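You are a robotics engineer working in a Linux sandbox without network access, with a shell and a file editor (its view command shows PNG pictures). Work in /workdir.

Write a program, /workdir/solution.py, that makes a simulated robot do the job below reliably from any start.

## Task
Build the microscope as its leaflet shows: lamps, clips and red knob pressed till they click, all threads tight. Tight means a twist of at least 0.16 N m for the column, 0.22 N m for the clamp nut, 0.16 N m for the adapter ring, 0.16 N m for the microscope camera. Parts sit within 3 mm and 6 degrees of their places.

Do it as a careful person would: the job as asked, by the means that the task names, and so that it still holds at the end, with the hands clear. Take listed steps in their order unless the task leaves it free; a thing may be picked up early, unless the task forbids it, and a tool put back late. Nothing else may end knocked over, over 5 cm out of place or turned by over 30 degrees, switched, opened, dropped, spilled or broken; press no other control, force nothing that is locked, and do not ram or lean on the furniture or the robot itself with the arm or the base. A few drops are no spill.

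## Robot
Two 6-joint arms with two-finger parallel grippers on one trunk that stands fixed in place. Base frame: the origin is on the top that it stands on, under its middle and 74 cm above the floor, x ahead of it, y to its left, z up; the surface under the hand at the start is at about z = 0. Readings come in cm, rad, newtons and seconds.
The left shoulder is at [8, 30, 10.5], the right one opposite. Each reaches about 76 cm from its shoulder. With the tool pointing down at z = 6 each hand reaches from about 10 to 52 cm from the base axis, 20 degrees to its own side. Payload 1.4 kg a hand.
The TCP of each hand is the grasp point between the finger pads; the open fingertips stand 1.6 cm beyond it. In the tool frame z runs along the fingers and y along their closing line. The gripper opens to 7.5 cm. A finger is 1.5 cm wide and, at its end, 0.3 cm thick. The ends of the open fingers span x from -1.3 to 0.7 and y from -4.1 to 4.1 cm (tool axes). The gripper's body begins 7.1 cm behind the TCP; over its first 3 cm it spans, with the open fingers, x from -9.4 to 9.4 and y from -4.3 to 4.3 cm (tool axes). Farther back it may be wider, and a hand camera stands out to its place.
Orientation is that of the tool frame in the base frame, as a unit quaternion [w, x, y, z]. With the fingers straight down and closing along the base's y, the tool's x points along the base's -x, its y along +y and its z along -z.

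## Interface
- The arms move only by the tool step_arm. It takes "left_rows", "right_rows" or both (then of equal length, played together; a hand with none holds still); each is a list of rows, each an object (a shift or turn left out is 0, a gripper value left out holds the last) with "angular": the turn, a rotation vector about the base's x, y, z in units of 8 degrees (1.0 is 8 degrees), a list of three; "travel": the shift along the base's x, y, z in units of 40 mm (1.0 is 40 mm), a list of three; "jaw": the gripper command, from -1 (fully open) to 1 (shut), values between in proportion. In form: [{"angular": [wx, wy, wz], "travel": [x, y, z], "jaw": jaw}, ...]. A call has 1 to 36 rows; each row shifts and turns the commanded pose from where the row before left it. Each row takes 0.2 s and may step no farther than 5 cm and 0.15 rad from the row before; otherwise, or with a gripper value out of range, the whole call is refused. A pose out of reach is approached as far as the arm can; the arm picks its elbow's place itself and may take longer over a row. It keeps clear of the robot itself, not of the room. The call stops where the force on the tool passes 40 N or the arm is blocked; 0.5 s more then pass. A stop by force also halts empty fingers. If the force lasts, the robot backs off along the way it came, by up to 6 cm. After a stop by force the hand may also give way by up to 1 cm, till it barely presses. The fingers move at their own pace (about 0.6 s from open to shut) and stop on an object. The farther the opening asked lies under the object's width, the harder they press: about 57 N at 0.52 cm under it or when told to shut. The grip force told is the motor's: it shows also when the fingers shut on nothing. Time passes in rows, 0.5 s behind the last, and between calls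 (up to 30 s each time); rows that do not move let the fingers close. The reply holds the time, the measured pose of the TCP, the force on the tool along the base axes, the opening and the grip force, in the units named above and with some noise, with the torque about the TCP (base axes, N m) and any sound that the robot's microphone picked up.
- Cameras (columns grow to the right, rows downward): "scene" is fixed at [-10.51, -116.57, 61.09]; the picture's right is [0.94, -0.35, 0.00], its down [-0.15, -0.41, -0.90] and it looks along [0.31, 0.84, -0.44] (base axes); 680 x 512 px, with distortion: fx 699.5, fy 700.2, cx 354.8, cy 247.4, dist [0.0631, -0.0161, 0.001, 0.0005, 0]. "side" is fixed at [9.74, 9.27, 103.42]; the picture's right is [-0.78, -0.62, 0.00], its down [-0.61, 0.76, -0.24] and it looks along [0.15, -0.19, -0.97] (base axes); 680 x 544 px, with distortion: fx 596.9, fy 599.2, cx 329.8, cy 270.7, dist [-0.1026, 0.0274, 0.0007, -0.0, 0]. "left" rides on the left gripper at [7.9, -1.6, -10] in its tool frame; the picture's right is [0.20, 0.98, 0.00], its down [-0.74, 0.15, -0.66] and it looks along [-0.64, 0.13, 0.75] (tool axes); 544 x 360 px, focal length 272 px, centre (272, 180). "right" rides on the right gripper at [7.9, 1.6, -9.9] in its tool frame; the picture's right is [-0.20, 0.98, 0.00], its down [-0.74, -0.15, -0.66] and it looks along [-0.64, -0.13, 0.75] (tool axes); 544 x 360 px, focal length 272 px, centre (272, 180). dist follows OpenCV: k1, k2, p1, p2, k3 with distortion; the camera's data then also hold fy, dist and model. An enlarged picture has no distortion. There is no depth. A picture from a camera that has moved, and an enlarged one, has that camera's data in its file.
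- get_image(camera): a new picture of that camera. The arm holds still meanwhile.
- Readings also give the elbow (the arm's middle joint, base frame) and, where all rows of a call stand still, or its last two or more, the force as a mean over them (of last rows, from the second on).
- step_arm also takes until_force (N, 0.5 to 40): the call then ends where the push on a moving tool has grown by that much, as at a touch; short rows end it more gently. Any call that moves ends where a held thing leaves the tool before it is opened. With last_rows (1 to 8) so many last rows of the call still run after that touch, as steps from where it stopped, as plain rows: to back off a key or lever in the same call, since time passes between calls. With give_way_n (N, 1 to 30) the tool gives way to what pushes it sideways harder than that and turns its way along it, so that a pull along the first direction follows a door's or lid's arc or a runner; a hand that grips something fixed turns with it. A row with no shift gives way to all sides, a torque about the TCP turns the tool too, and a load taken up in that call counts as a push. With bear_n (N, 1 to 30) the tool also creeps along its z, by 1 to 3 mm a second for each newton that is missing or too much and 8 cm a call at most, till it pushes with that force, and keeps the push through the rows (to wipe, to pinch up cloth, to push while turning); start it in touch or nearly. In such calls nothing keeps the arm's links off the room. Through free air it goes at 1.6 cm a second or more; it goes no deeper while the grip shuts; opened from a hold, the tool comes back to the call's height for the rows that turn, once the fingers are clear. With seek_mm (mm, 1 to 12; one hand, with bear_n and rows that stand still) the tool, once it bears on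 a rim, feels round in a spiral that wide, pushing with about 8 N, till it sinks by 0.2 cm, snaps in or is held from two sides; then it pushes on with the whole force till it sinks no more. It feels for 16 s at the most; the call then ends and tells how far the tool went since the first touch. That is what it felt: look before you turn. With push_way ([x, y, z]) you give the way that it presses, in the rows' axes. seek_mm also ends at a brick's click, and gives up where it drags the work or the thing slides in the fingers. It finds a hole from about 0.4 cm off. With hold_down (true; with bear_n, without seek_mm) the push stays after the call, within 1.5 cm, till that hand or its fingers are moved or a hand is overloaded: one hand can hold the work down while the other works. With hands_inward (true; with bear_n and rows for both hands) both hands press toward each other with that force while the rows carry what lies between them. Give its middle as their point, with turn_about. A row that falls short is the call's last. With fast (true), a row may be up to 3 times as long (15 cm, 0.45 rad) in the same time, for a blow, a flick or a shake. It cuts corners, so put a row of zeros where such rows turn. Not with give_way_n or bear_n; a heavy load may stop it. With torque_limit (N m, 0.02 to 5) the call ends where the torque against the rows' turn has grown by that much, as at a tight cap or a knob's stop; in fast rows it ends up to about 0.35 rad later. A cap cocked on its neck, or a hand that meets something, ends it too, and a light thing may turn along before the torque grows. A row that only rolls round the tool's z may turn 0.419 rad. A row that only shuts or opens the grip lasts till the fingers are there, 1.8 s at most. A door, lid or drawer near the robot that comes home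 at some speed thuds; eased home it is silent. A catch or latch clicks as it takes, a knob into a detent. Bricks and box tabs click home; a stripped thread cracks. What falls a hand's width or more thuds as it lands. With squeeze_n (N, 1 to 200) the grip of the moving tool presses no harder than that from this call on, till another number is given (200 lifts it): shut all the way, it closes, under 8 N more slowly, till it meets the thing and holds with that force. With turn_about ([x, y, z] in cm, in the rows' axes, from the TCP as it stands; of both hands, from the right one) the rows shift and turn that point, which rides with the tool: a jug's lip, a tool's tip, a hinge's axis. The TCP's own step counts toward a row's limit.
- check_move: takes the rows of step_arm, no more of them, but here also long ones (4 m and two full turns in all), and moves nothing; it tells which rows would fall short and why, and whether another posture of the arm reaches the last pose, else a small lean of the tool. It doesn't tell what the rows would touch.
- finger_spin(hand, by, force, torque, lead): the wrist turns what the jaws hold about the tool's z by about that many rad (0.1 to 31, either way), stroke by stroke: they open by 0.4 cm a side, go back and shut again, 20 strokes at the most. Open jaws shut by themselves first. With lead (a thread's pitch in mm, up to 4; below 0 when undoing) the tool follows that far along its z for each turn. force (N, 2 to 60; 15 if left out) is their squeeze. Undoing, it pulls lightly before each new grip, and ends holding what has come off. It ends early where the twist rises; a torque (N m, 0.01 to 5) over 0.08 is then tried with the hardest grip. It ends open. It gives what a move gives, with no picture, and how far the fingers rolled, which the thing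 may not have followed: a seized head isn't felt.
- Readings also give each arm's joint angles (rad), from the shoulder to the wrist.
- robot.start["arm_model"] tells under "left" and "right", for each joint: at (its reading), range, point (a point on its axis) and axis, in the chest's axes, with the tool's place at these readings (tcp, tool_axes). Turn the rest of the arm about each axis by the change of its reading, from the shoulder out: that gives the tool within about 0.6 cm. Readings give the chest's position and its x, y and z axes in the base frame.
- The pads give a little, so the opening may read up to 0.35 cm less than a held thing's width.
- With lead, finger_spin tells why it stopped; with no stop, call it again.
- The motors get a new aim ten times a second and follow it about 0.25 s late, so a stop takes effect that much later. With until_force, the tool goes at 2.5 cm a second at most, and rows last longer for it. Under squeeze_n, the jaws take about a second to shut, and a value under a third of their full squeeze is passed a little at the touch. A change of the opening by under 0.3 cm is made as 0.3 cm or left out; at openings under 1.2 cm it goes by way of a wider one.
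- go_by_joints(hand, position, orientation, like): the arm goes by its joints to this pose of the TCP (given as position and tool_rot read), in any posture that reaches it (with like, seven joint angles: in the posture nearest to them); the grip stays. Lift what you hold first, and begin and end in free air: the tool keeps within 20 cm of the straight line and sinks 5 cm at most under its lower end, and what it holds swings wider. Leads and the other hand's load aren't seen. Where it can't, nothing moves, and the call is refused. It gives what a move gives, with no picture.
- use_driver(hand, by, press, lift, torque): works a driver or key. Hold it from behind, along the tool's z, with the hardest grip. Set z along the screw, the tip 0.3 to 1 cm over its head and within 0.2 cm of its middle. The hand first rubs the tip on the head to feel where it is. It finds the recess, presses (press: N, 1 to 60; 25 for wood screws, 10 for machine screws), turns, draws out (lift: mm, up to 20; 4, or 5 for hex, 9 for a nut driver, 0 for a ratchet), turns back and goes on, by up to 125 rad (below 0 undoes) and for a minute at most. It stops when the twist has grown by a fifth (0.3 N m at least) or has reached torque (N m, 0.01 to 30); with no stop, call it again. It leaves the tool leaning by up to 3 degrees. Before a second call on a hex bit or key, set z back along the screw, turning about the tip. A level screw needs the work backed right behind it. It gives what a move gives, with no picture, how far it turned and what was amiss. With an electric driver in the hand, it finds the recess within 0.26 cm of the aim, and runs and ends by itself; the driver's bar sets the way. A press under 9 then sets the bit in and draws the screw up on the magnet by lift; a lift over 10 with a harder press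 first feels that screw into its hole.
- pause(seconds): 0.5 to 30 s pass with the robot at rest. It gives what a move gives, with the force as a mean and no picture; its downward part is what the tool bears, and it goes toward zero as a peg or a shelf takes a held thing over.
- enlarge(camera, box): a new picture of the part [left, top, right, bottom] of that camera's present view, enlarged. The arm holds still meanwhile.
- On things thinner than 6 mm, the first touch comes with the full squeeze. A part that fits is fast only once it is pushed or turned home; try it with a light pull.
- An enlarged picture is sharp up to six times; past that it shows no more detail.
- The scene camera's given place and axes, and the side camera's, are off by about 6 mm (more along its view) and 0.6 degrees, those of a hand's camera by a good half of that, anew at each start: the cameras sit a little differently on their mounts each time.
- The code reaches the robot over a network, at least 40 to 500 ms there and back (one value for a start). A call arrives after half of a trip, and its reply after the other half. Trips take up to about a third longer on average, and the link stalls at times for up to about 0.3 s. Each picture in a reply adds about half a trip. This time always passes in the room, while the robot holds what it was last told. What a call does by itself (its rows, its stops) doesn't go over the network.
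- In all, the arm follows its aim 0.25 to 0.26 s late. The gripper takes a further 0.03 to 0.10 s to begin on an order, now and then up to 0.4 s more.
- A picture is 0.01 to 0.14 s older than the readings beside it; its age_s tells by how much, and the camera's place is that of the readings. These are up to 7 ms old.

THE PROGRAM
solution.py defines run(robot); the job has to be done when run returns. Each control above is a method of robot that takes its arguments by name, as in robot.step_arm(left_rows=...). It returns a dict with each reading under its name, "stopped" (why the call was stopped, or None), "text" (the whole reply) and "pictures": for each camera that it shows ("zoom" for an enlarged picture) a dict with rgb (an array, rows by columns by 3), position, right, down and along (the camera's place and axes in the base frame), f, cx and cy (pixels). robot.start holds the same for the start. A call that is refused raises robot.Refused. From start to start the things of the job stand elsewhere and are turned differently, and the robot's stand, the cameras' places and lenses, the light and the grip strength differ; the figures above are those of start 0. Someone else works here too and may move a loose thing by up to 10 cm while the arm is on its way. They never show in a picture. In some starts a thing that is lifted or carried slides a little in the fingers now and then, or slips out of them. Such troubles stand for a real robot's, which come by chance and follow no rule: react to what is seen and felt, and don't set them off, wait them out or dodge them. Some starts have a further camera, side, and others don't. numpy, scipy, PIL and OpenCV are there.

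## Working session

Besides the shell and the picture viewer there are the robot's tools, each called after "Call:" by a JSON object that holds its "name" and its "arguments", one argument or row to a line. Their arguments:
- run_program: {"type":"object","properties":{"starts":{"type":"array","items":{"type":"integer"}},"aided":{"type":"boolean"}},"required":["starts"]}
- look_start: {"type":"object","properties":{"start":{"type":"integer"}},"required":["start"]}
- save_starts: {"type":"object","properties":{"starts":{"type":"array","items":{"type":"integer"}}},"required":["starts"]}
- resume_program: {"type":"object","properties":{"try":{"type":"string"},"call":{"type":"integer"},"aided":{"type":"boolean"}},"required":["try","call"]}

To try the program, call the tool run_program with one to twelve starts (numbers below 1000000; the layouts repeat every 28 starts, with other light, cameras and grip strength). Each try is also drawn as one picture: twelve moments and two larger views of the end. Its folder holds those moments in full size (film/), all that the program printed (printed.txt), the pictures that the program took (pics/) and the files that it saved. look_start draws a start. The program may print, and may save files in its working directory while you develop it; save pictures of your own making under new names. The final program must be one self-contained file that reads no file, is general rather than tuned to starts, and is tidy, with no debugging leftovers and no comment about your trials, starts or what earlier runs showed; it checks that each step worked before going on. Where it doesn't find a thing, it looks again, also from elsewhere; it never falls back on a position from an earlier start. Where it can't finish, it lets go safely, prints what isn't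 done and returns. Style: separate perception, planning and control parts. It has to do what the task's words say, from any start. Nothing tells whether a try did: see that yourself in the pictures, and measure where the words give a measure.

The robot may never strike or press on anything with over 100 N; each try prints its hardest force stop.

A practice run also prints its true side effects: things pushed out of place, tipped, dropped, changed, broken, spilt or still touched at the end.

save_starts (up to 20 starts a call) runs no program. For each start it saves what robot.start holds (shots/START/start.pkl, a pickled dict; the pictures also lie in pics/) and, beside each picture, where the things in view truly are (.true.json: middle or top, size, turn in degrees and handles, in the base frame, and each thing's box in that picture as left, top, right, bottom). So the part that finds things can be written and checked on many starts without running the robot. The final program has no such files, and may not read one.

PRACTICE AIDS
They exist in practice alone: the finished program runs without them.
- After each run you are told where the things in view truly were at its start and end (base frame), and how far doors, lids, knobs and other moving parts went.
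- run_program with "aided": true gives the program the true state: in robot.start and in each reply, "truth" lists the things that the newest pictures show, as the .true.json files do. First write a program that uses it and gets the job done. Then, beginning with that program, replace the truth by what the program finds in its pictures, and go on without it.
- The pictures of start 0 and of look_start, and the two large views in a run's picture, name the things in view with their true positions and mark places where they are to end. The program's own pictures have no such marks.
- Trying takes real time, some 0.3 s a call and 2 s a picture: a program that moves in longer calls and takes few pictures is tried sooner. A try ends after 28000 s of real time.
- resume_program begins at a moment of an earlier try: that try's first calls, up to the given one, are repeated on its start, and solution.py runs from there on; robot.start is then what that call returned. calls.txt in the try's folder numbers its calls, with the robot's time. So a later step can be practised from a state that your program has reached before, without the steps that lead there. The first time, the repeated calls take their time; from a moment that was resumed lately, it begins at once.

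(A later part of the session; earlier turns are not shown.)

View /workdir/start0/pics/000_side.png

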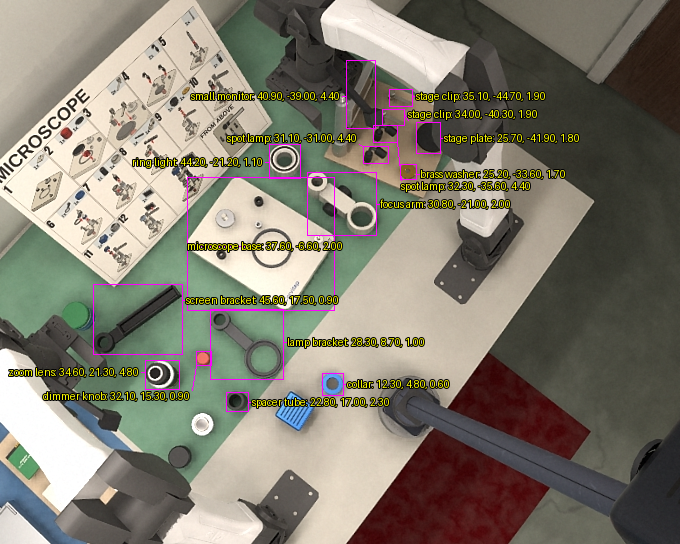

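```bash
cd /workdir && sed -i 's/^free=.*/free=sorted(spots,key=lambda s:-tree.query(np.r_[s,1])[0]); print([(s,round(tree.query(np.r_[s,1])[0],1)) for s in free[:6]])/' t71.py && (python t71.py "lamp 2" > o1.txt 2>&1 &) ; python t71.py "clip 1" > o2.txt 2>&1; sleep 8; cat o1.txt o2.txt
```

```text
[(array([ 16, -14]), 5.1), (array([20, 14]), 4.9), (array([36, 14]), 4.9), (array([ 16, -10]), 4.6), (array([16, -6]), 4.2), (array([16, -2]), 3.9)]
free 96 [array([ 16, -14]), array([20, 14]), array([36, 14])] base [31.47 -7.79] tray [ 27.43 -39.04]
lamp 2 0 [-0.01 -0.91 -0.42] 0 {('Grip', 'table'): 444, ('Grip', 'reach'): 53, ('Grip', 'OK'): 11, ('Grip', 'clear'): 4, ('Sidelong', 'table'): 1302, ('Sidelong', 'reach'): 129, ('Sidelong', 'clear'): 21, ('Sidelong', 'OK'): 72} onward 3 leans [-90, -84, -83, -77, -76, -70, -69, -62, -55, -48, -41, 62, 63, 69, 70, 76, 77, 83, 90, 97, 104, 111] [-41]
lamp 2 0 [-0.01 -0.91 -0.42] 90 {('Grip', 'table'): 444, ('Grip', 'OK'): 36, ('Grip', 'clear'): 20, ('Grip', 'reach'): 12, ('Sidelong', 'table'): 1302, ('Sidelong', 'reach'): 75, ('Sidelong', 'clear'): 45, ('Sidelong', 'OK'): 102} onward 2 leans [-97, -90, -84, -83, -77, -76, -70, -69, -62, -55, -48, -41, 48, 49, 55, 56, 62, 63, 69, 70, 76, 77, 83, 90, 97, 104, 111] [-41]
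lamp 2 0 [-0.01 -0.91 -0.42] 180 {('Grip', 'table'): 444, ('Grip', 'reach'): 41, ('Grip', 'clear'): 7, ('Sidelong', 'table'): 1302, ('Sidelong', 'clear'): 26, ('Sidelong', 'reach'): 143, ('Sidelong', 'OK'): 53, ('Grip', 'OK'): 20} onward 4 leans [-76, -69, -62, -55, -48, -41, 35, 41, 42, 48, 49, 55, 56, 62, 63, 69, 70, 76, 77, 83, 90, 97, 104, 111] [-41, 41]
lamp 2 0 [-0.01 -0.91 -0.42] 270 {('Grip', 'table'): 444, ('Grip', 'reach'): 11, ('Grip', 'clear'): 17, ('Grip', 'OK'): 40, ('Sidelong', 'table'): 1302, ('Sidelong', 'reach'): 78, ('Sidelong', 'OK'): 105, ('Sidelong', 'clear'): 39} onward 11 leans [-90, -83, -77, -76, -70, -69, -62, -55, -48, -41, 28, 35, 41, 42, 48, 49, 55, 56, 62, 63, 69, 70, 76, 77, 83, 90, 97] [-41, 41, 48, 55]
lamp 2 1 [ 0.57 -0.72 -0.4 ] 0 {('Grip', 'table'): 486, ('Grip', 'reach'): 8, ('Grip', 'OK'): 11, ('Grip', 'clear'): 7, ('Sidelong', 'table'): 1324, ('Sidelong', 'reach'): 89, ('Sidelong', 'clear'): 27, ('Sidelong', 'OK'): 84} onward 0 leans [-97, -90, -83, -76, -69, -62, -55, -48, -41, 48, 49, 55, 56, 62, 63, 69, 70, 76, 77, 83, 90, 104] []
lamp 2 1 [ 0.57 -0.72 -0.4 ] 90 {('Grip', 'table'): 486, ('Grip', 'clear'): 11, ('Grip', 'OK'): 14, ('Sidelong', 'table'): 1324, ('Sidelong', 'clear'): 28, ('Sidelong', 'OK'): 61, ('Sidelong', 'reach'): 111, ('Grip', 'reach'): 1} onward 11 leans [-69, -62, -55, -48, -41, 48, 49, 55, 56, 62, 63, 69, 70, 76, 77, 83, 90, 97, 104, 111] [-41, 48, 55]
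lamp 2 1 [ 0.57 -0.72 -0.4 ] 180 {('Grip', 'table'): 486, ('Grip', 'reach'): 13, ('Sidelong', 'table'): 1324, ('Sidelong', 'reach'): 88, ('Sidelong', 'clear'): 34, ('Sidelong', 'OK'): 78, ('Grip', 'clear'): 3, ('Grip', 'OK'): 10} onward 5 leans [-83, -76, -69, -62, -55, -48, -41, 35, 41, 42, 48, 49, 55, 56, 62, 63, 69, 70, 76, 77, 83, 90, 97, 104, 111] [-41]
lamp 2 1 [ 0.57 -0.72 -0.4 ] 270 {('Grip', 'table'): 486, ('Grip', 'clear'): 4, ('Grip', 'reach'): 20, ('Grip', 'OK'): 2, ('Sidelong', 'table'): 1324, ('Sidelong', 'reach'): 95, ('Sidelong', 'clear'): 36, ('Sidelong', 'OK'): 69} onward 0 leans [-90, -83, -76, -69, -62, -55, -48, -41, 62, 69, 70, 76, 77, 83, 90, 97, 104] []
lamp 2 2 [-1. -0. -0.] 0 {('Grip', 'table'): 512, ('Sidelong', 'table'): 1480, ('Sidelong', 'reach'): 11, ('Sidelong', 'clear'): 6, ('Sidelong', 'OK'): 27} onward 0 leans [-97, -90, -83, -76, -69, -62, -55, -48, 69, 76, 83, 90, 97, 104, 111] []
lamp 2 2 [-1. -0. -0.] 90 {('Grip', 'table'): 512, ('Sidelong', 'table'): 1480, ('Sidelong', 'reach'): 25, ('Sidelong', 'OK'): 17, ('Sidelong', 'clear'): 2} onward 0 leans [-111, -104, -97, -90, -83, -76, -69, -62, -55, -48, 90, 97, 104, 111, 118, 125, 132] []
lamp 2 2 [-1. -0. -0.] 180 {('Grip', 'table'): 512, ('Sidelong', 'table'): 1480, ('Sidelong', 'clear'): 8, ('Sidelong', 'OK'): 27, ('Sidelong', 'reach'): 9} onward 0 leans [-125, -118, -111, -104, -97, -90, -83, -76, -69, 76, 83, 90, 97, 104, 111, 118, 125, 132] []
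lamp 2 2 [-1. -0. -0.] 270 {('Grip', 'table'): 512, ('Sidelong', 'table'): 1480, ('Sidelong', 'reach'): 26, ('Sidelong', 'OK'): 16, ('Sidelong', 'clear'): 2} onward 0 leans [-83, -76, -69, -62, -55, -48, 69, 76, 83, 90, 97, 104, 111, 118, 125, 132] []
lamp 2 3 [ 1. -0. -0.] 0 {('Grip', 'table'): 512, ('Sidelong', 'table'): 1480, ('Sidelong', 'clear'): 7, ('Sidelong', 'OK'): 30, ('Sidelong', 'reach'): 7} onward 0 leans [-125, -118, -111, -104, -97, -90, -83, -76, -69, -62, 76, 83, 90, 97, 104, 111, 118, 125, 132] []
lamp 2 3 [ 1. -0. -0.] 90 {('Grip', 'table'): 512, ('Sidelong', 'table'): 1480, ('Sidelong', 'reach'): 30, ('Sidelong', 'OK'): 14} onward 0 leans [-83, -76, -69, -62, -55, -48, 69, 76, 83, 90, 97, 104, 125, 132] []
lamp 2 3 [ 1. -0. -0.] 180 {('Grip', 'table'): 512, ('Sidelong', 'table'): 1480, ('Sidelong', 'clear'): 7, ('Sidelong', 'OK'): 25, ('Sidelong', 'reach'): 12} onward 0 leans [-111, -104, -97, -90, -83, -76, -69, -62, -55, -48, 69, 76, 83, 90, 97, 104, 111] []
lamp 2 3 [ 1. -0. -0.] 270 {('Grip', 'table'): 512, ('Sidelong', 'table'): 1480, ('Sidelong', 'reach'): 25, ('Sidelong', 'OK'): 17, ('Sidelong', 'clear'): 2} onward 0 leans [-111, -104, -97, -90, -83, -76, -69, -62, -55, -48, 90, 97, 104, 111, 118, 125, 132] []
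[(array([ 16, -14]), 5.2), (array([20, 14]), 4.9), (array([36, 14]), 4.9), (array([ 16, -10]), 4.7), (array([16, -6]), 4.3), (array([16, -2]), 3.9)]
free 96 [array([ 16, -14]), array([20, 14]), array([36, 14])] base [31.55 -7.72] tray [ 27.46 -39.14]
clip 1 0 [-0.   -0.14 -0.99] 0 {('Grip', 'table'): 308, ('Grip', 'clear'): 40, ('Grip', 'OK'): 148, ('Grip', 'reach'): 252} onward 59 leans [-42, -35, -28, -21, -14, -7, 0, 7, 14, 21, 28, 35, 42, 49, 56] [-28, -21, -14, -7, 0, 7, 14, 21, 28, 35, 42]
clip 1 0 [-0.   -0.14 -0.99] 90 {('Grip', 'table'): 308, ('Grip', 'reach'): 164, ('Grip', 'clear'): 89, ('Grip', 'OK'): 187} onward 75 leans [-49, -42, -35, -28, -21, -14, -7, 0, 7, 14, 21, 28, 35, 42, 49, 56] [-35, -28, -21, -14, -7, 0, 7, 14, 21, 28]
clip 1 0 [-0.   -0.14 -0.99] 180 {('Grip', 'table'): 308, ('Grip', 'reach'): 266, ('Grip', 'clear'): 38, ('Grip', 'OK'): 136} onward 56 leans [-28, -21, -14, -7, 0, 7, 14, 21, 28, 35, 42, 49, 56] [-21, -14, -7, 0, 7, 14, 21, 28, 35, 42]
clip 1 0 [-0.   -0.14 -0.99] 270 {('Grip', 'table'): 308, ('Grip', 'reach'): 172, ('Grip', 'OK'): 192, ('Grip', 'clear'): 76} onward 137 leans [-28, -21, -14, -7, 0, 7, 14, 21, 28, 35, 42, 49] [-28, -21, -14, -7, 0, 7, 14, 21, 28, 35, 42]
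clip 1 1 [ 0.    0.87 -0.49] 0 {('Grip', 'table'): 708, ('Grip', 'reach'): 20, ('Grip', 'clear'): 4, ('Sidelong', 'table'): 600, ('Sidelong', 'reach'): 49, ('Sidelong', 'OK'): 27, ('Grip', 'OK'): 16, ('Sidelong', 'clear'): 4} onward 15 leans [-62, -55, -48, -41, 35, 42, 49, 55, 56, 62, 63, 69, 70, 76, 83, 90, 97, 104] [-41, 35, 42, 49, 55, 56]
clip 1 1 [ 0.    0.87 -0.49] 90 {('Grip', 'table'): 708, ('Grip', 'clear'): 16, ('Grip', 'reach'): 1, ('Grip', 'OK'): 23, ('Sidelong', 'table'): 600, ('Sidelong', 'reach'): 26, ('Sidelong', 'clear'): 12, ('Sidelong', 'OK'): 42} onward 22 leans [-76, -69, -62, -55, -48, -41, 28, 35, 42, 49, 55, 56, 62, 63, 69, 70, 76, 83, 90, 97] [-41, 28, 35, 42, 49, 55, 56]
clip 1 1 [ 0.    0.87 -0.49] 180 {('Grip', 'table'): 708, ('Grip', 'reach'): 37, ('Grip', 'OK'): 1, ('Sidelong', 'table'): 600, ('Sidelong', 'reach'): 45, ('Sidelong', 'OK'): 28, ('Sidelong', 'clear'): 7, ('Grip', 'clear'): 2} onward 2 leans [-90, -83, -76, -69, -62, -55, -48, -41, 69, 70, 76, 83, 90, 97, 104] [-41]
clip 1 1 [ 0.    0.87 -0.49] 270 {('Grip', 'table'): 708, ('Grip', 'reach'): 12, ('Grip', 'clear'): 14, ('Grip', 'OK'): 14, ('Sidelong', 'table'): 600, ('Sidelong', 'OK'): 54, ('Sidelong', 'clear'): 14, ('Sidelong', 'reach'): 12} onward 10 leans [-90, -83, -76, -69, -62, -55, -48, -41, 49, 55, 56, 62, 63, 69, 70, 76, 83, 90, 97, 104] [49, 55, 56]
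clip 1 2 [ 1.   -0.05 -0.  ] 0 {('Grip', 'table'): 748, ('Sidelong', 'table'): 680} onward 0 leans [] []
clip 1 2 [ 1.   -0.05 -0.  ] 90 {('Grip', 'table'): 748, ('Sidelong', 'table'): 680} onward 0 leans [] []
clip 1 2 [ 1.   -0.05 -0.  ] 180 {('Grip', 'table'): 748, ('Sidelong', 'table'): 680} onward 0 leans [] []
clip 1 2 [ 1.   -0.05 -0.  ] 270 {('Grip', 'table'): 748, ('Sidelong', 'table'): 680} onward 0 leans [] []
clip 1 3 [-1.   -0.05 -0.  ] 0 {('Grip', 'table'): 748, ('Sidelong', 'table'): 680} onward 0 leans [] []
clip 1 3 [-1.   -0.05 -0.  ] 90 {('Grip', 'table'): 748, ('Sidelong', 'table'): 680} onward 0 leans [] []
clip 1 3 [-1.   -0.05 -0.  ] 180 {('Grip', 'table'): 748, ('Sidelong', 'table'): 680} onward 0 leans [] []
clip 1 3 [-1.   -0.05 -0.  ] 270 {('Grip', 'table'): 748, ('Sidelong', 'table'): 680} onward 0 leans [] []
clip 1 4 [-0.  1. -0.] 0 {('Grip', 'table'): 748, ('Sidelong', 'table'): 608, ('Sidelong', 'reach'): 46, ('Sidelong', 'OK'): 15, ('Sidelong', 'clear'): 11} onward 0 leans [-90, -83, 62, 69, 76, 83, 90, 97] []
clip 1 4 [-0.  1. -0.] 90 {('Grip', 'table'): 748, ('Sidelong', 'table'): 608, ('Sidelong', 'clear'): 31, ('Sidelong', 'OK'): 31, ('Sidelong', 'reach'): 10} onward 0 leans [-104, -97, -90, -83, 62, 69, 76, 83, 90, 97] []
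clip 1 4 [-0.  1. -0.] 180 {('Grip', 'table'): 748, ('Sidelong', 'table'): 608, ('Sidelong', 'reach'): 48, ('Sidelong', 'OK'): 13, ('Sidelong', 'clear'): 11} onward 0 leans [-118, -111, -104, -97, -90, -83, 97] []
clip 1 4 [-0.  1. -0.] 270 {('Grip', 'table'): 748, ('Sidelong', 'table'): 608, ('Sidelong', 'reach'): 14, ('Sidelong', 'clear'): 28, ('Sidelong', 'OK'): 30} onward 0 leans [-118, -111, -104, -97, -90, -83, 69, 76, 83, 90, 97] []
clip 1 5 [ 0.27 -0.31  0.91] 0 {('Grip', 'table'): 748, ('Sidelong', 'table'): 678, ('Sidelong', 'reach'): 1, ('Sidelong', 'clear'): 1} onward 0 leans [] []
clip 1 5 [ 0.27 -0.31  0.91] 90 {('Grip', 'table'): 748, ('Sidelong', 'table'): 678, ('Sidelong', 'OK'): 2} onward 0 leans [139] []
clip 1 5 [ 0.27 -0.31  0.91] 180 {('Grip', 'table'): 748, ('Sidelong', 'table'): 678, ('Sidelong', 'reach'): 1, ('Sidelong', 'OK'): 1} onward 0 leans [139] []
clip 1 5 [ 0.27 -0.31  0.91] 270 {('Grip', 'table'): 748, ('Sidelong', 'table'): 678, ('Sidelong', 'reach'): 2} onward 0 leans [] []
clip 1 6 [-0.27 -0.31  0.91] 0 {('Grip', 'table'): 748, ('Sidelong', 'table'): 678, ('Sidelong', 'reach'): 2} onward 0 leans [] []
clip 1 6 [-0.27 -0.31  0.91] 90 {('Grip', 'table'): 748, ('Sidelong', 'table'): 678, ('Sidelong', 'reach'): 1, ('Sidelong', 'clear'): 1} onward 0 leans [] []
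clip 1 6 [-0.27 -0.31  0.91] 180 {('Grip', 'table'): 748, ('Sidelong', 'table'): 678, ('Sidelong', 'OK'): 2} onward 0 leans [139] []
clip 1 6 [-0.27 -0.31  0.91] 270 {('Grip', 'table'): 748, ('Sidelong', 'table'): 678, ('Sidelong', 'reach'): 1, ('Sidelong', 'OK'): 1} onward 0 leans [139] []
```

```bash
cd /workdir && cat src/i_control.py && sed -n 1,80p src/a_geometry.py
```

```text
from h_grasp import *

# =====================================================================================
# Control: the arms' moves.  Poses are true ones and are turned into readings here.
# =====================================================================================

STIFFNESS = np.array([80.0, 80.0, 80.0, 10.0, 10.0, 10.0])
MOST_TRIM = np.array([0.9, 0.9, 1.3, 0.05, 0.05, 0.05])


def offset(a, b):
    """Shift and turn from pose b to pose a, along the base's axes."""
    return np.r_[a[:3, 3] - b[:3, 3], rotvec(a[:3, :3] @ b[:3, :3].T)]


def row(a, b):
    return {"travel": ((b[:3, 3] - a[:3, 3]) / 4).tolist(),
            "angular": (rotvec(b[:3, :3] @ a[:3, :3].T) / (8 * DEG)).tolist()}


def in_steps(poses, step, turn):
    """The poses, filled in so that each lies within a step and a turn of the one before."""
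    fine = poses[:1]
    for a, b in zip(poses, poses[1:]):
        distance, angle = gap(a, b)
        count = int(max(distance / step, angle / min(turn, 0.145))) + 1
        fine += [blend(a, b, (i + 1) / count) for i in range(count)]
    return fine


class Arm:
    """The joints are springs: aim is the pose that they pull toward, trim makes up for their friction."""

    def __init__(self, robot, belief, hand):
        self.robot, self.belief, self.hand, self.error = robot, belief, hand, belief.errors[hand]
        self.reply, self.clicks = None, 0
        self.read(robot.start)
        self.aim, self.trim, self.weight = self.reading, np.zeros(6), 0.0

    def read(self, reply):
        self.reply = reply
        self.clicks += bool(re.search(r"heard:.*(snap|click)", reply["text"]))
        for hand in SIDE:
            if hand + "_joint angles" in reply:
                self.belief.read_joints(hand, np.delete(reply[hand + "_joint angles"], 2))
                self.belief.opening[hand] = float(np.clip(reply[hand + "_finger_gap"], 0, OPEN))

    @property
    def joints(self):
        return self.error.true_joints()

    @property
    def tool(self):
        return self.belief.place(self.hand)

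    @property
    def reading(self):
        return chain(self.hand, self.error.q)[0]

    @property
    def force(self):
        return np.array(self.reply.get(self.hand + "_mean force", self.reply[self.hand + "_ft_force"]))

    def twist(self, about):
        """The torque (N m) that resists a clockwise turn about an upright axis through a point."""
        return self.reply[self.hand + "_ft_torque"][2] + np.cross(self.tool[:3, 3] - about, self.reply[self.hand + "_ft_force"])[2] / 100

    def aim_for(self, q, push=0.0):
        """The aim that brings the arm to a posture and has it push straight down there (N)."""
        q = self.error.read_joints(q) + (push - self.weight) * weight_torques(self.hand, q) / STIFFNESS
        aim = chain(self.hand, q)[0]
        trimmed = joints_for(self.hand, pose(aim[:3, 3] + self.trim[:3], rot(self.trim[3:]) @ aim[:3, :3]))
        return chain(self.hand, np.clip(q if trimmed is None else trimmed, JOINT_LOW + 0.005, JOINT_HIGH - 0.005))[0]

    def send(self, aims, step=4.8, turn=0.145, rest=0, opening=None, **options):
        """Set the fingers and lead the aim through some poses; tells why the arm was stopped, or None."""
        aims = in_steps([self.aim, *aims], step, turn)
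        aims = aims[:opening is not None] + aims + aims[-1:] * rest
        for first in range(0, len(aims) - 1, 36):
            some = aims[first:first + 37]
            rows = [row(a, b) for a, b in zip(some, some[1:])]
            if opening is not None and first == 0:
                rows[0] = {"jaw": float(1 - 2 * opening / OPEN)}
            try:
                self.read(self.robot.step_arm(**{self.hand + "_rows": rows}, **options))
            except self.robot.Refused as refusal:
                return f"the move was refused ({refusal})"
            self.aim = some[-1]
            if self.reply["stopped"]:
                self.aim, self.trim = self.reading, np.zeros(6)
                return self.reply["stopped"]
            short = re.search(r"out of reach.*?row (\d+): (.*?); short by ([\d.]+) cm and ([\d.]+) rad", self.reply["text"])
            if short:
                last, asked = some[int(short[1]) - 1:int(short[1]) + 1]
                distance, angle = gap(last, asked)
                self.aim = blend(asked, last, min(1, (float(short[3]) + 20 * float(short[4])) / (distance + 20 * angle + 1e-6)))
                if "at its end" in short[2]:
                    self.leave_limits()
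                return short[2]
        return None

    def leave_limits(self):
        """An aim beyond a joint's end holds the arm fast, unless a single row turns the hand all the way back."""
        here, inside = self.reading, chain(self.hand, np.clip(self.error.q, JOINT_LOW + 0.1, JOINT_HIGH - 0.1))[0]
        self.aim = in_steps([here, pose(here[:3, 3], inside[:3, :3])], 1, 0.145)[1]
        with suppress(self.robot.Refused):
            self.read(self.robot.step_arm(**{self.hand + "_rows": [row(here, self.aim)]}))

    def follow(self, path, room, body):
        """Go along a path of postures, slowly where there is little room."""
        aims, pace, self.trim = [], 0.8, np.zeros(6)
        for a, b in zip(path, path[1:]):
            length, s = room.sweep(a, b, body), 0.0
            turn = sum(gap(*[chain(self.hand, a + t * (b - a))[0] for t in ts])[1] for ts in ((0, 0.5), (0.5, 1)))
            while s < 1:
                clear = room.clearance(a + s * (b - a), body, 4.0)
                pace = np.clip(min(pace + 1.0, 0.7 + 0.9 * clear, 1.0 + 0.6 * (1 - s) * length), 0.8, 4.0)
                s = min(1.0, s + min(pace / length, 0.12 / (turn + 1e-6)))
                aims.append(self.aim_for(a + s * (b - a)))
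        return self.send(aims)

    def go(self, goal, room, rounds=3):
        """Go to a posture by a free path.  Where an empty hand comes to rest tells where the robot truly aims."""
        body = room.body()
        stopped = self.follow(room.path(self.joints, goal, body, rounds), room, body)
        if stopped:
            raise (NoWay if "other arm" in stopped else Trouble)(f"the {self.hand} arm was stopped on its way: {stopped}")
        if not self.belief.held(self.hand):
            self.aim = blend(self.aim, self.reading, 0.5)

    def posture(self, tool):
        q = joints_for(self.hand, tool)
        if q is None:
            raise Trouble(f"out of the {self.hand} arm's reach")
        return q

    def line(self, *tools, step=1.0, push=0.0, **options):
        """Go straight through some tool poses."""
        stopped = self.send([self.aim_for(self.posture(tool), push) for tool in tools], step, 0.08 * step, **options)
        if stopped:
            raise Trouble(f"the {self.hand} hand was stopped: {stopped}")

    def correct(self, tool, gain=0.9):
        """Aim beyond a pose by as much as friction has kept the arm from it."""
        self.trim = np.zeros(6)
        trim = offset(self.aim, self.aim_for(self.joints)) - (1 - gain) * offset(tool, self.tool)
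        self.trim = np.clip(trim, -MOST_TRIM, MOST_TRIM)
        self.line(tool, step=0.7)

    def relax(self):
        """Stop pushing and bearing, and stay."""
        self.weight, self.trim = 0.0, np.zeros(6)
        self.send([self.aim_for(self.joints)], step=1.2)

    def wiggle(self, tool, radius, push):
        """Feel round in a widening spiral."""
        radii = np.arange(0.2, radius, 0.8 * radius ** 0.5 / 36)
        spiral = [r * np.array([np.cos(i), np.sin(i), 0]) for i, r in enumerate(radii)]
        self.line(*[shifted(tool, by) for by in spiral], tool, push=push, step=1.5, rest=1)

    def settle(self, tool, within=0.1, tries=3, skew=0.8 * DEG):
        self.line(tool, step=0.7)
        for _ in range(tries):
            distance, angle = gap(self.tool, tool)
            if distance > within or angle > skew:
                self.correct(tool)

    def approach(self, tool):
        """Settle at a pose, or at least near it."""
        with suppress(Trouble):
            self.settle(tool, 0.12)
        if gap(self.tool, tool)[0] > 0.7:
            raise Trouble(f"the {self.hand} hand doesn't get to its hold")

    def bear(self, q, start, end):
        """Raise or lower the downward push that the arm makes in a posture."""
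        pushes = np.linspace(start, end, 2 + int(abs(end - start) / 2.5))[1:]
        return self.send([self.aim_for(q, push) for push in pushes], rest=3)

    def rock(self, tool, about, angle, push):
        """Keep up a push while the hand leans round a point in a narrow cone."""
        cone = [turned(tool, angle * np.array([np.cos(a), np.sin(a), 0]), about) for a in np.arange(9) * np.pi / 4]
        postures = [joints_for(self.hand, leaning) for leaning in (*cone, tool)]
        return self.send([self.aim_for(q, push) for q in postures if q is not None], 0.5, 0.03, rest=2)

    def open(self, opening):
        if abs(opening - self.belief.opening[self.hand]) > 0.15:
            self.send([], opening=opening)

    def shut(self, force=200):
        self.send([], opening=0, squeeze_n=force)
        return self.belief.opening[self.hand]
import re
from contextlib import suppress
from copy import copy
from functools import lru_cache
from itertools import cycle, product

import cv2
import numpy as np
from scipy.spatial import ConvexHull, cKDTree
from scipy.spatial.transform import Rotation

# =====================================================================================
# Geometry.  Lengths in cm, angles in rad; a pose is a 4 x 4 matrix.
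# =====================================================================================

EX, EY, EZ = np.eye(3)
DEG = np.pi / 180


def unit(v):
    v = np.asarray(v, float)
    return v / (np.linalg.norm(v, axis=-1, keepdims=True) + 1e-12)


def rot(v):
    """Rotation matrix of a rotation vector."""
    return cv2.Rodrigues(np.asarray(v, float).reshape(3, 1))[0]


def rotvec(m):
    return Rotation.from_matrix(m[:3, :3]).as_rotvec()


def pose(position=(0, 0, 0), turn=None):
    t = np.eye(4)
    t[:3, 3] = position
    if turn is not None:
        t[:3, :3] = turn
    return t


def upright(x, y, z=0.0, yaw=0.0):
    return pose((x, y, z), rot(EZ * yaw))


def inv(t):
    return pose(-t[:3, :3].T @ t[:3, 3], t[:3, :3].T)


def apply(t, points):
    return np.asarray(points, float) @ t[:3, :3].T + t[:3, 3]


def shifted(t, by):
    return pose(t[:3, 3] + by, t[:3, :3])


def turned(t, turn, about):
    """The pose t after a turn (rotation vector) about a point."""
    r = rot(turn)
    return pose(about + r @ (t[:3, 3] - about), r @ t[:3, :3])


def twist(x):
    """The pose of a small shift x[:3] and turn x[3:]."""
    return pose(x[:3], rot(x[3:]))


def untwist(t):
    return np.r_[t[:3, 3], rotvec(t)]


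def carry(t):
    """The 6 x 6 matrix that takes a twist out of the frame t."""
    r, (x, y, z) = t[:3, :3], t[:3, 3]
    return np.block([[r, np.array([[0, -z, y], [z, 0, -x], [-y, x, 0]]) @ r], [np.zeros((3, 3)), r]])


def frame_along(a, b):
    """A frame at a whose z points to b."""
```

```bash
cd /workdir && cat src/e_belief.py && cat t69.py
```

```text
from d_sight import *

# =====================================================================================
# Perception, part 2: one Kalman filter over the arms' errors and the places of things.
# =====================================================================================


def spread(shift, turn, about=(0, 0, 0)):
    """Covariance of a twist about a point, from standard deviations (cm, degrees), each one number or three."""
    root = carry(pose(about)) * np.r_[np.broadcast_to(shift, 3), np.broadcast_to(turn, 3) * DEG]
    return root @ root.T


class ArmError:
    """True joint angles less read ones: offsets, sag under weight, play, and a rest that drifts with posture."""

    DRIFT = np.array([0.05, 0.05, 0.05, 0.08, 0.08, 0.08]) * DEG
    DOUBT = np.r_[np.array([1.2, 1.5, 1.5, 2.0, 2.0, 2.0, 0.1, 0.15, 0.5, 0.5, 0.1, 0.05, 0.05]) * DEG, DRIFT]
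    FREE_JOINTS = [0, 4, 5]

    def __init__(self, hand):
        self.hand, self.q, self.side_of_play = hand, None, np.zeros(6)
        self.x = np.zeros(len(self.DOUBT))

    def terms(self, q):
        eye = np.eye(6)
        return np.c_[eye, np.diag(gravity_torques(self.hand, q))[:, 1:5],
                     np.diag(-self.side_of_play)[:, self.FREE_JOINTS], eye]

    def true_joints(self, q=None):
        q = self.q if q is None else q
        return q + self.terms(q) @ self.x

    def read_joints(self, true):
        q = true - self.terms(true) @ self.x
        return true - self.terms(q) @ self.x

    def slopes(self):
        _, points, axes = chain(self.hand, self.true_joints())
        return np.c_[np.cross(points, axes), axes].T @ self.terms(self.q)


class Belief:
    """Frames hang on each other, on the table (None) or on a wrist (the hand's name)."""

    def __init__(self):
        self.cov, self.slots = np.zeros((0, 0)), {}
        self.local, self.parent, self.lost = {}, {}, set()
        self.errors = {hand: ArmError(hand) for hand in SIDE}
        self.opening = dict.fromkeys(SIDE, OPEN)
        for hand in SIDE:
            self.renew(hand, np.diag(ArmError.DOUBT ** 2))
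            self.put(hand + " fingers", np.eye(4), spread(0.04, 0.1), hand)
            self.put(hand + " eye", CAMERA_MOUNT[hand], spread((0.19, 0.19, 0.42), 0.25), hand)
        for name in ON_TABLE:
            self.put(name, np.eye(4), spread(1, 1))
            self.forget(name)
        for name, local in ON_TRAY.items():
            self.put(name, local, spread((0.15, 0.15, 0.03), 2.5 if "lamp" in name else (0.5, 0.5, 2.5)), "tray")

    def renew(self, name, cov):
        if name not in self.slots:
            self.slots[name] = slice(len(self.cov), len(self.cov) + len(cov))
            self.cov = np.pad(self.cov, (0, len(cov)))
        slot = self.slots[name]
        self.cov[slot], self.cov[:, slot] = 0, 0
        self.cov[slot, slot] = cov

    def put(self, name, local, doubt, parent=None):
        """Set a frame afresh on its parent."""
        self.renew(name, doubt)
        self.local[name], self.parent[name] = local, parent
        self.lost.discard(name)

    def hang(self, name, parent):
        """Hang a frame on another parent where it is."""
        change = self.slopes(name, parent)
        self.local[name], self.parent[name] = inv(self.place(parent)) @ self.place(name), parent
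        slot = self.slots[name]
        self.cov[slot] = change @ self.cov
        self.cov[:, slot] = self.cov @ change.T

    def loosen(self, name, doubt):
        self.cov[self.slots[name], self.slots[name]] += doubt

    def forget(self, name):
        self.local[name], self.parent[name] = self.place(name), None
        self.lost.add(name)

    def knows(self, name):
        return self.root(name) not in self.lost

    def names(self):
        return [name for name in self.local if kind(name) in SHAPES and self.knows(name)]

    def riders(self, name):
        """The things that hang on a thing, also by way of others."""
        children = [child for child, parent in self.parent.items() if parent == name and kind(child) in SHAPES]
        return children + [rider for child in children for rider in self.riders(child)]

    def with_fittings(self, name):
        """The shape of a thing together with the low things on it."""
        fittings = [(shape_of(rider), self.local[rider]) for rider in self.riders(name) if self.parent[rider] == name]
        return Shape(*shape_of(name).solids, *[solid.moved(local) for shape, local in fittings for solid in shape.solids
                                               if apply(local, shape.skin(1.0))[:, 2].max() < 7.8])

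    def lineage(self, name):
        """A frame and all that it hangs on, down to a thing on the table or a hand."""
        return [name] if name in SIDE or self.parent[name] is None else [name, *self.lineage(self.parent[name])]

    def root(self, name):
        return self.lineage(name)[-1]

    def clashing(self, shape, place):
        """The known things that a shape would run into."""
        skin = apply(place, shape.skin(1.0))
        return [name for name in self.names() if shape_of(name).distance(self.place(name), skin, 0) < -0.25]

    def held(self, hand):
        return [name for name in self.names() if self.root(name) == hand]

    def things(self, leave_out=()):
        return [(shape_of(name), self.place(name)) for name in self.names() if name not in leave_out]

    def hand_things(self, hand, tool=None, opening=None):
        tool = self.place(hand + " fingers") if tool is None else tool
        opening = round(self.opening[hand] if opening is None else opening, 1)
        return [(fingers_shape(opening), tool), (palm_shape(opening), tool)]

    def arm_things(self, hand, q=None, opening=None):
        q = self.errors[hand].true_joints() if q is None else q
        tool = chain(hand, q)[0]
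        return [*self.hand_things(hand, tool, opening), (camera_shape(hand), tool), *link_things(hand, q)]

    def place(self, name):
        if name is None:
            return np.eye(4)
        if name in SIDE:
            return chain(name, self.errors[name].true_joints())[0]
        return self.place(self.parent[name]) @ self.local[name]

    def world_slopes(self, name):
        slopes = np.zeros((6, len(self.cov)))
        while name is not None and name not in SIDE:
            slopes[:, self.slots[name]] = carry(self.place(name))
            name = self.parent[name]
        if name is not None:
            slopes[:, self.slots[name]] = self.errors[name].slopes()
        return slopes

    def slopes(self, name, seen_from):
        """How the state moves a frame against another one, as a twist of the first."""
        return carry(inv(self.place(name))) @ (self.world_slopes(name) - self.world_slopes(seen_from))

    def doubt(self, name, seen_from):
        slopes = self.slopes(name, seen_from)
        return slopes @ self.cov @ slopes.T

    def read_joints(self, hand, q):
        error = self.errors[hand]
        if error.q is not None and np.abs(q - error.q).max() < 0.0015:
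            return
        if error.q is not None:
            error.side_of_play = np.clip(error.side_of_play + (q - error.q) / (0.15 * DEG), -1, 1)
            kept = np.exp(-np.abs(q - error.q) / 0.25 - np.abs(q - error.q).max() / 0.6)
            rows = np.arange(self.slots[hand].stop - 6, self.slots[hand].stop)
            error.x[-6:] *= kept
            self.cov[rows] *= kept[:, None]
            self.cov[:, rows] *= kept
            self.cov[rows, rows] += (1 - kept ** 2) * ArmError.DRIFT ** 2 + (q != error.q) * 0.0003 ** 2
        error.q = q

    def shift(self, x):
        for name, slot in self.slots.items():
            if name in SIDE:
                self.errors[name].x += x[slot]
            else:
                self.local[name] = self.local[name] @ twist(x[slot])

    def fuse(self, name, seen_from, relative, information, pull=np.zeros(6)):
        """Take in a measurement of a frame's place in another frame."""
        total = np.zeros(len(self.cov))
        for _ in range(3):
            slopes = self.slopes(name, seen_from)
            miss = untwist(inv(self.place(name)) @ self.place(seen_from) @ relative) + slopes @ total
            gain = self.cov @ slopes.T @ np.linalg.inv(np.eye(6) + information @ slopes @ self.cov @ slopes.T)
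            step = gain @ (information @ miss + pull) - total
            self.shift(step)
            total += step
        self.cov = self.cov - gain @ information @ slopes @ self.cov
        self.cov = (self.cov + self.cov.T) / 2
from t14 import *
from rec import load
from mont import mont
b,B=offline('054.53','trouble285'); d='runs/054_start53'
B.hang('lamp 2',None); B.forget('lamp 2'); b.load=None
ims=[];labs=[]
for n,name,kw,r in load(d):
    for h in SIDE:
        if n>=285 and h+'_joint angles' in r: B.read_joints(h,np.delete(r[h+'_joint angles'],2)); B.opening[h]=float(np.clip(r[h+'_finger_gap'],0,7.5))
    if name=='get_image' and n in(291,293,310,312,314,316):
        h=kw['camera']; p=dict(r['pictures'][h]); im=cv2.imread(glob.glob(f'{d}/im/{n:04d}_*')[0]); p['rgb']=im[...,::-1].copy()
        v=b.eyes.view(p,h); b.eyes.measure_all(v); t=time.time()
        S=b.eyes.sightings(v,'lamp 2',shape_of('lamp 2'),Quest('lamp 2',False))
        print(n,'%.1fs'%(time.time()-t))
        for m,f in S[:4]: print('   %.2f %.2f'%(m,f.share),apply(f.place,shape_of('lamp').middle),-f.place[2,:3],-f.rest[2,:3])
        if S:
            f=S[0][1]; o=Outline(v,shape_of('lamp'),f.place); px=v.project(apply(f.place,o.points)); c=px.mean(0); x,y=np.clip(c-(68,45),0,PICTURE-(136,90)).astype(int)
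            z=cv2.resize(im[y:y+90,x:x+136],(544,360),interpolation=cv2.INTER_CUBIC)
            for q in (px-(x,y)+.5)*4: cv2.circle(z,tuple(q.astype(int).tolist()),1,(0,255,0),-1)
            ims.append(z); labs.append(str(n))
cv2.imwrite('v/a.png',mont(ims,3,.7,labs))
```

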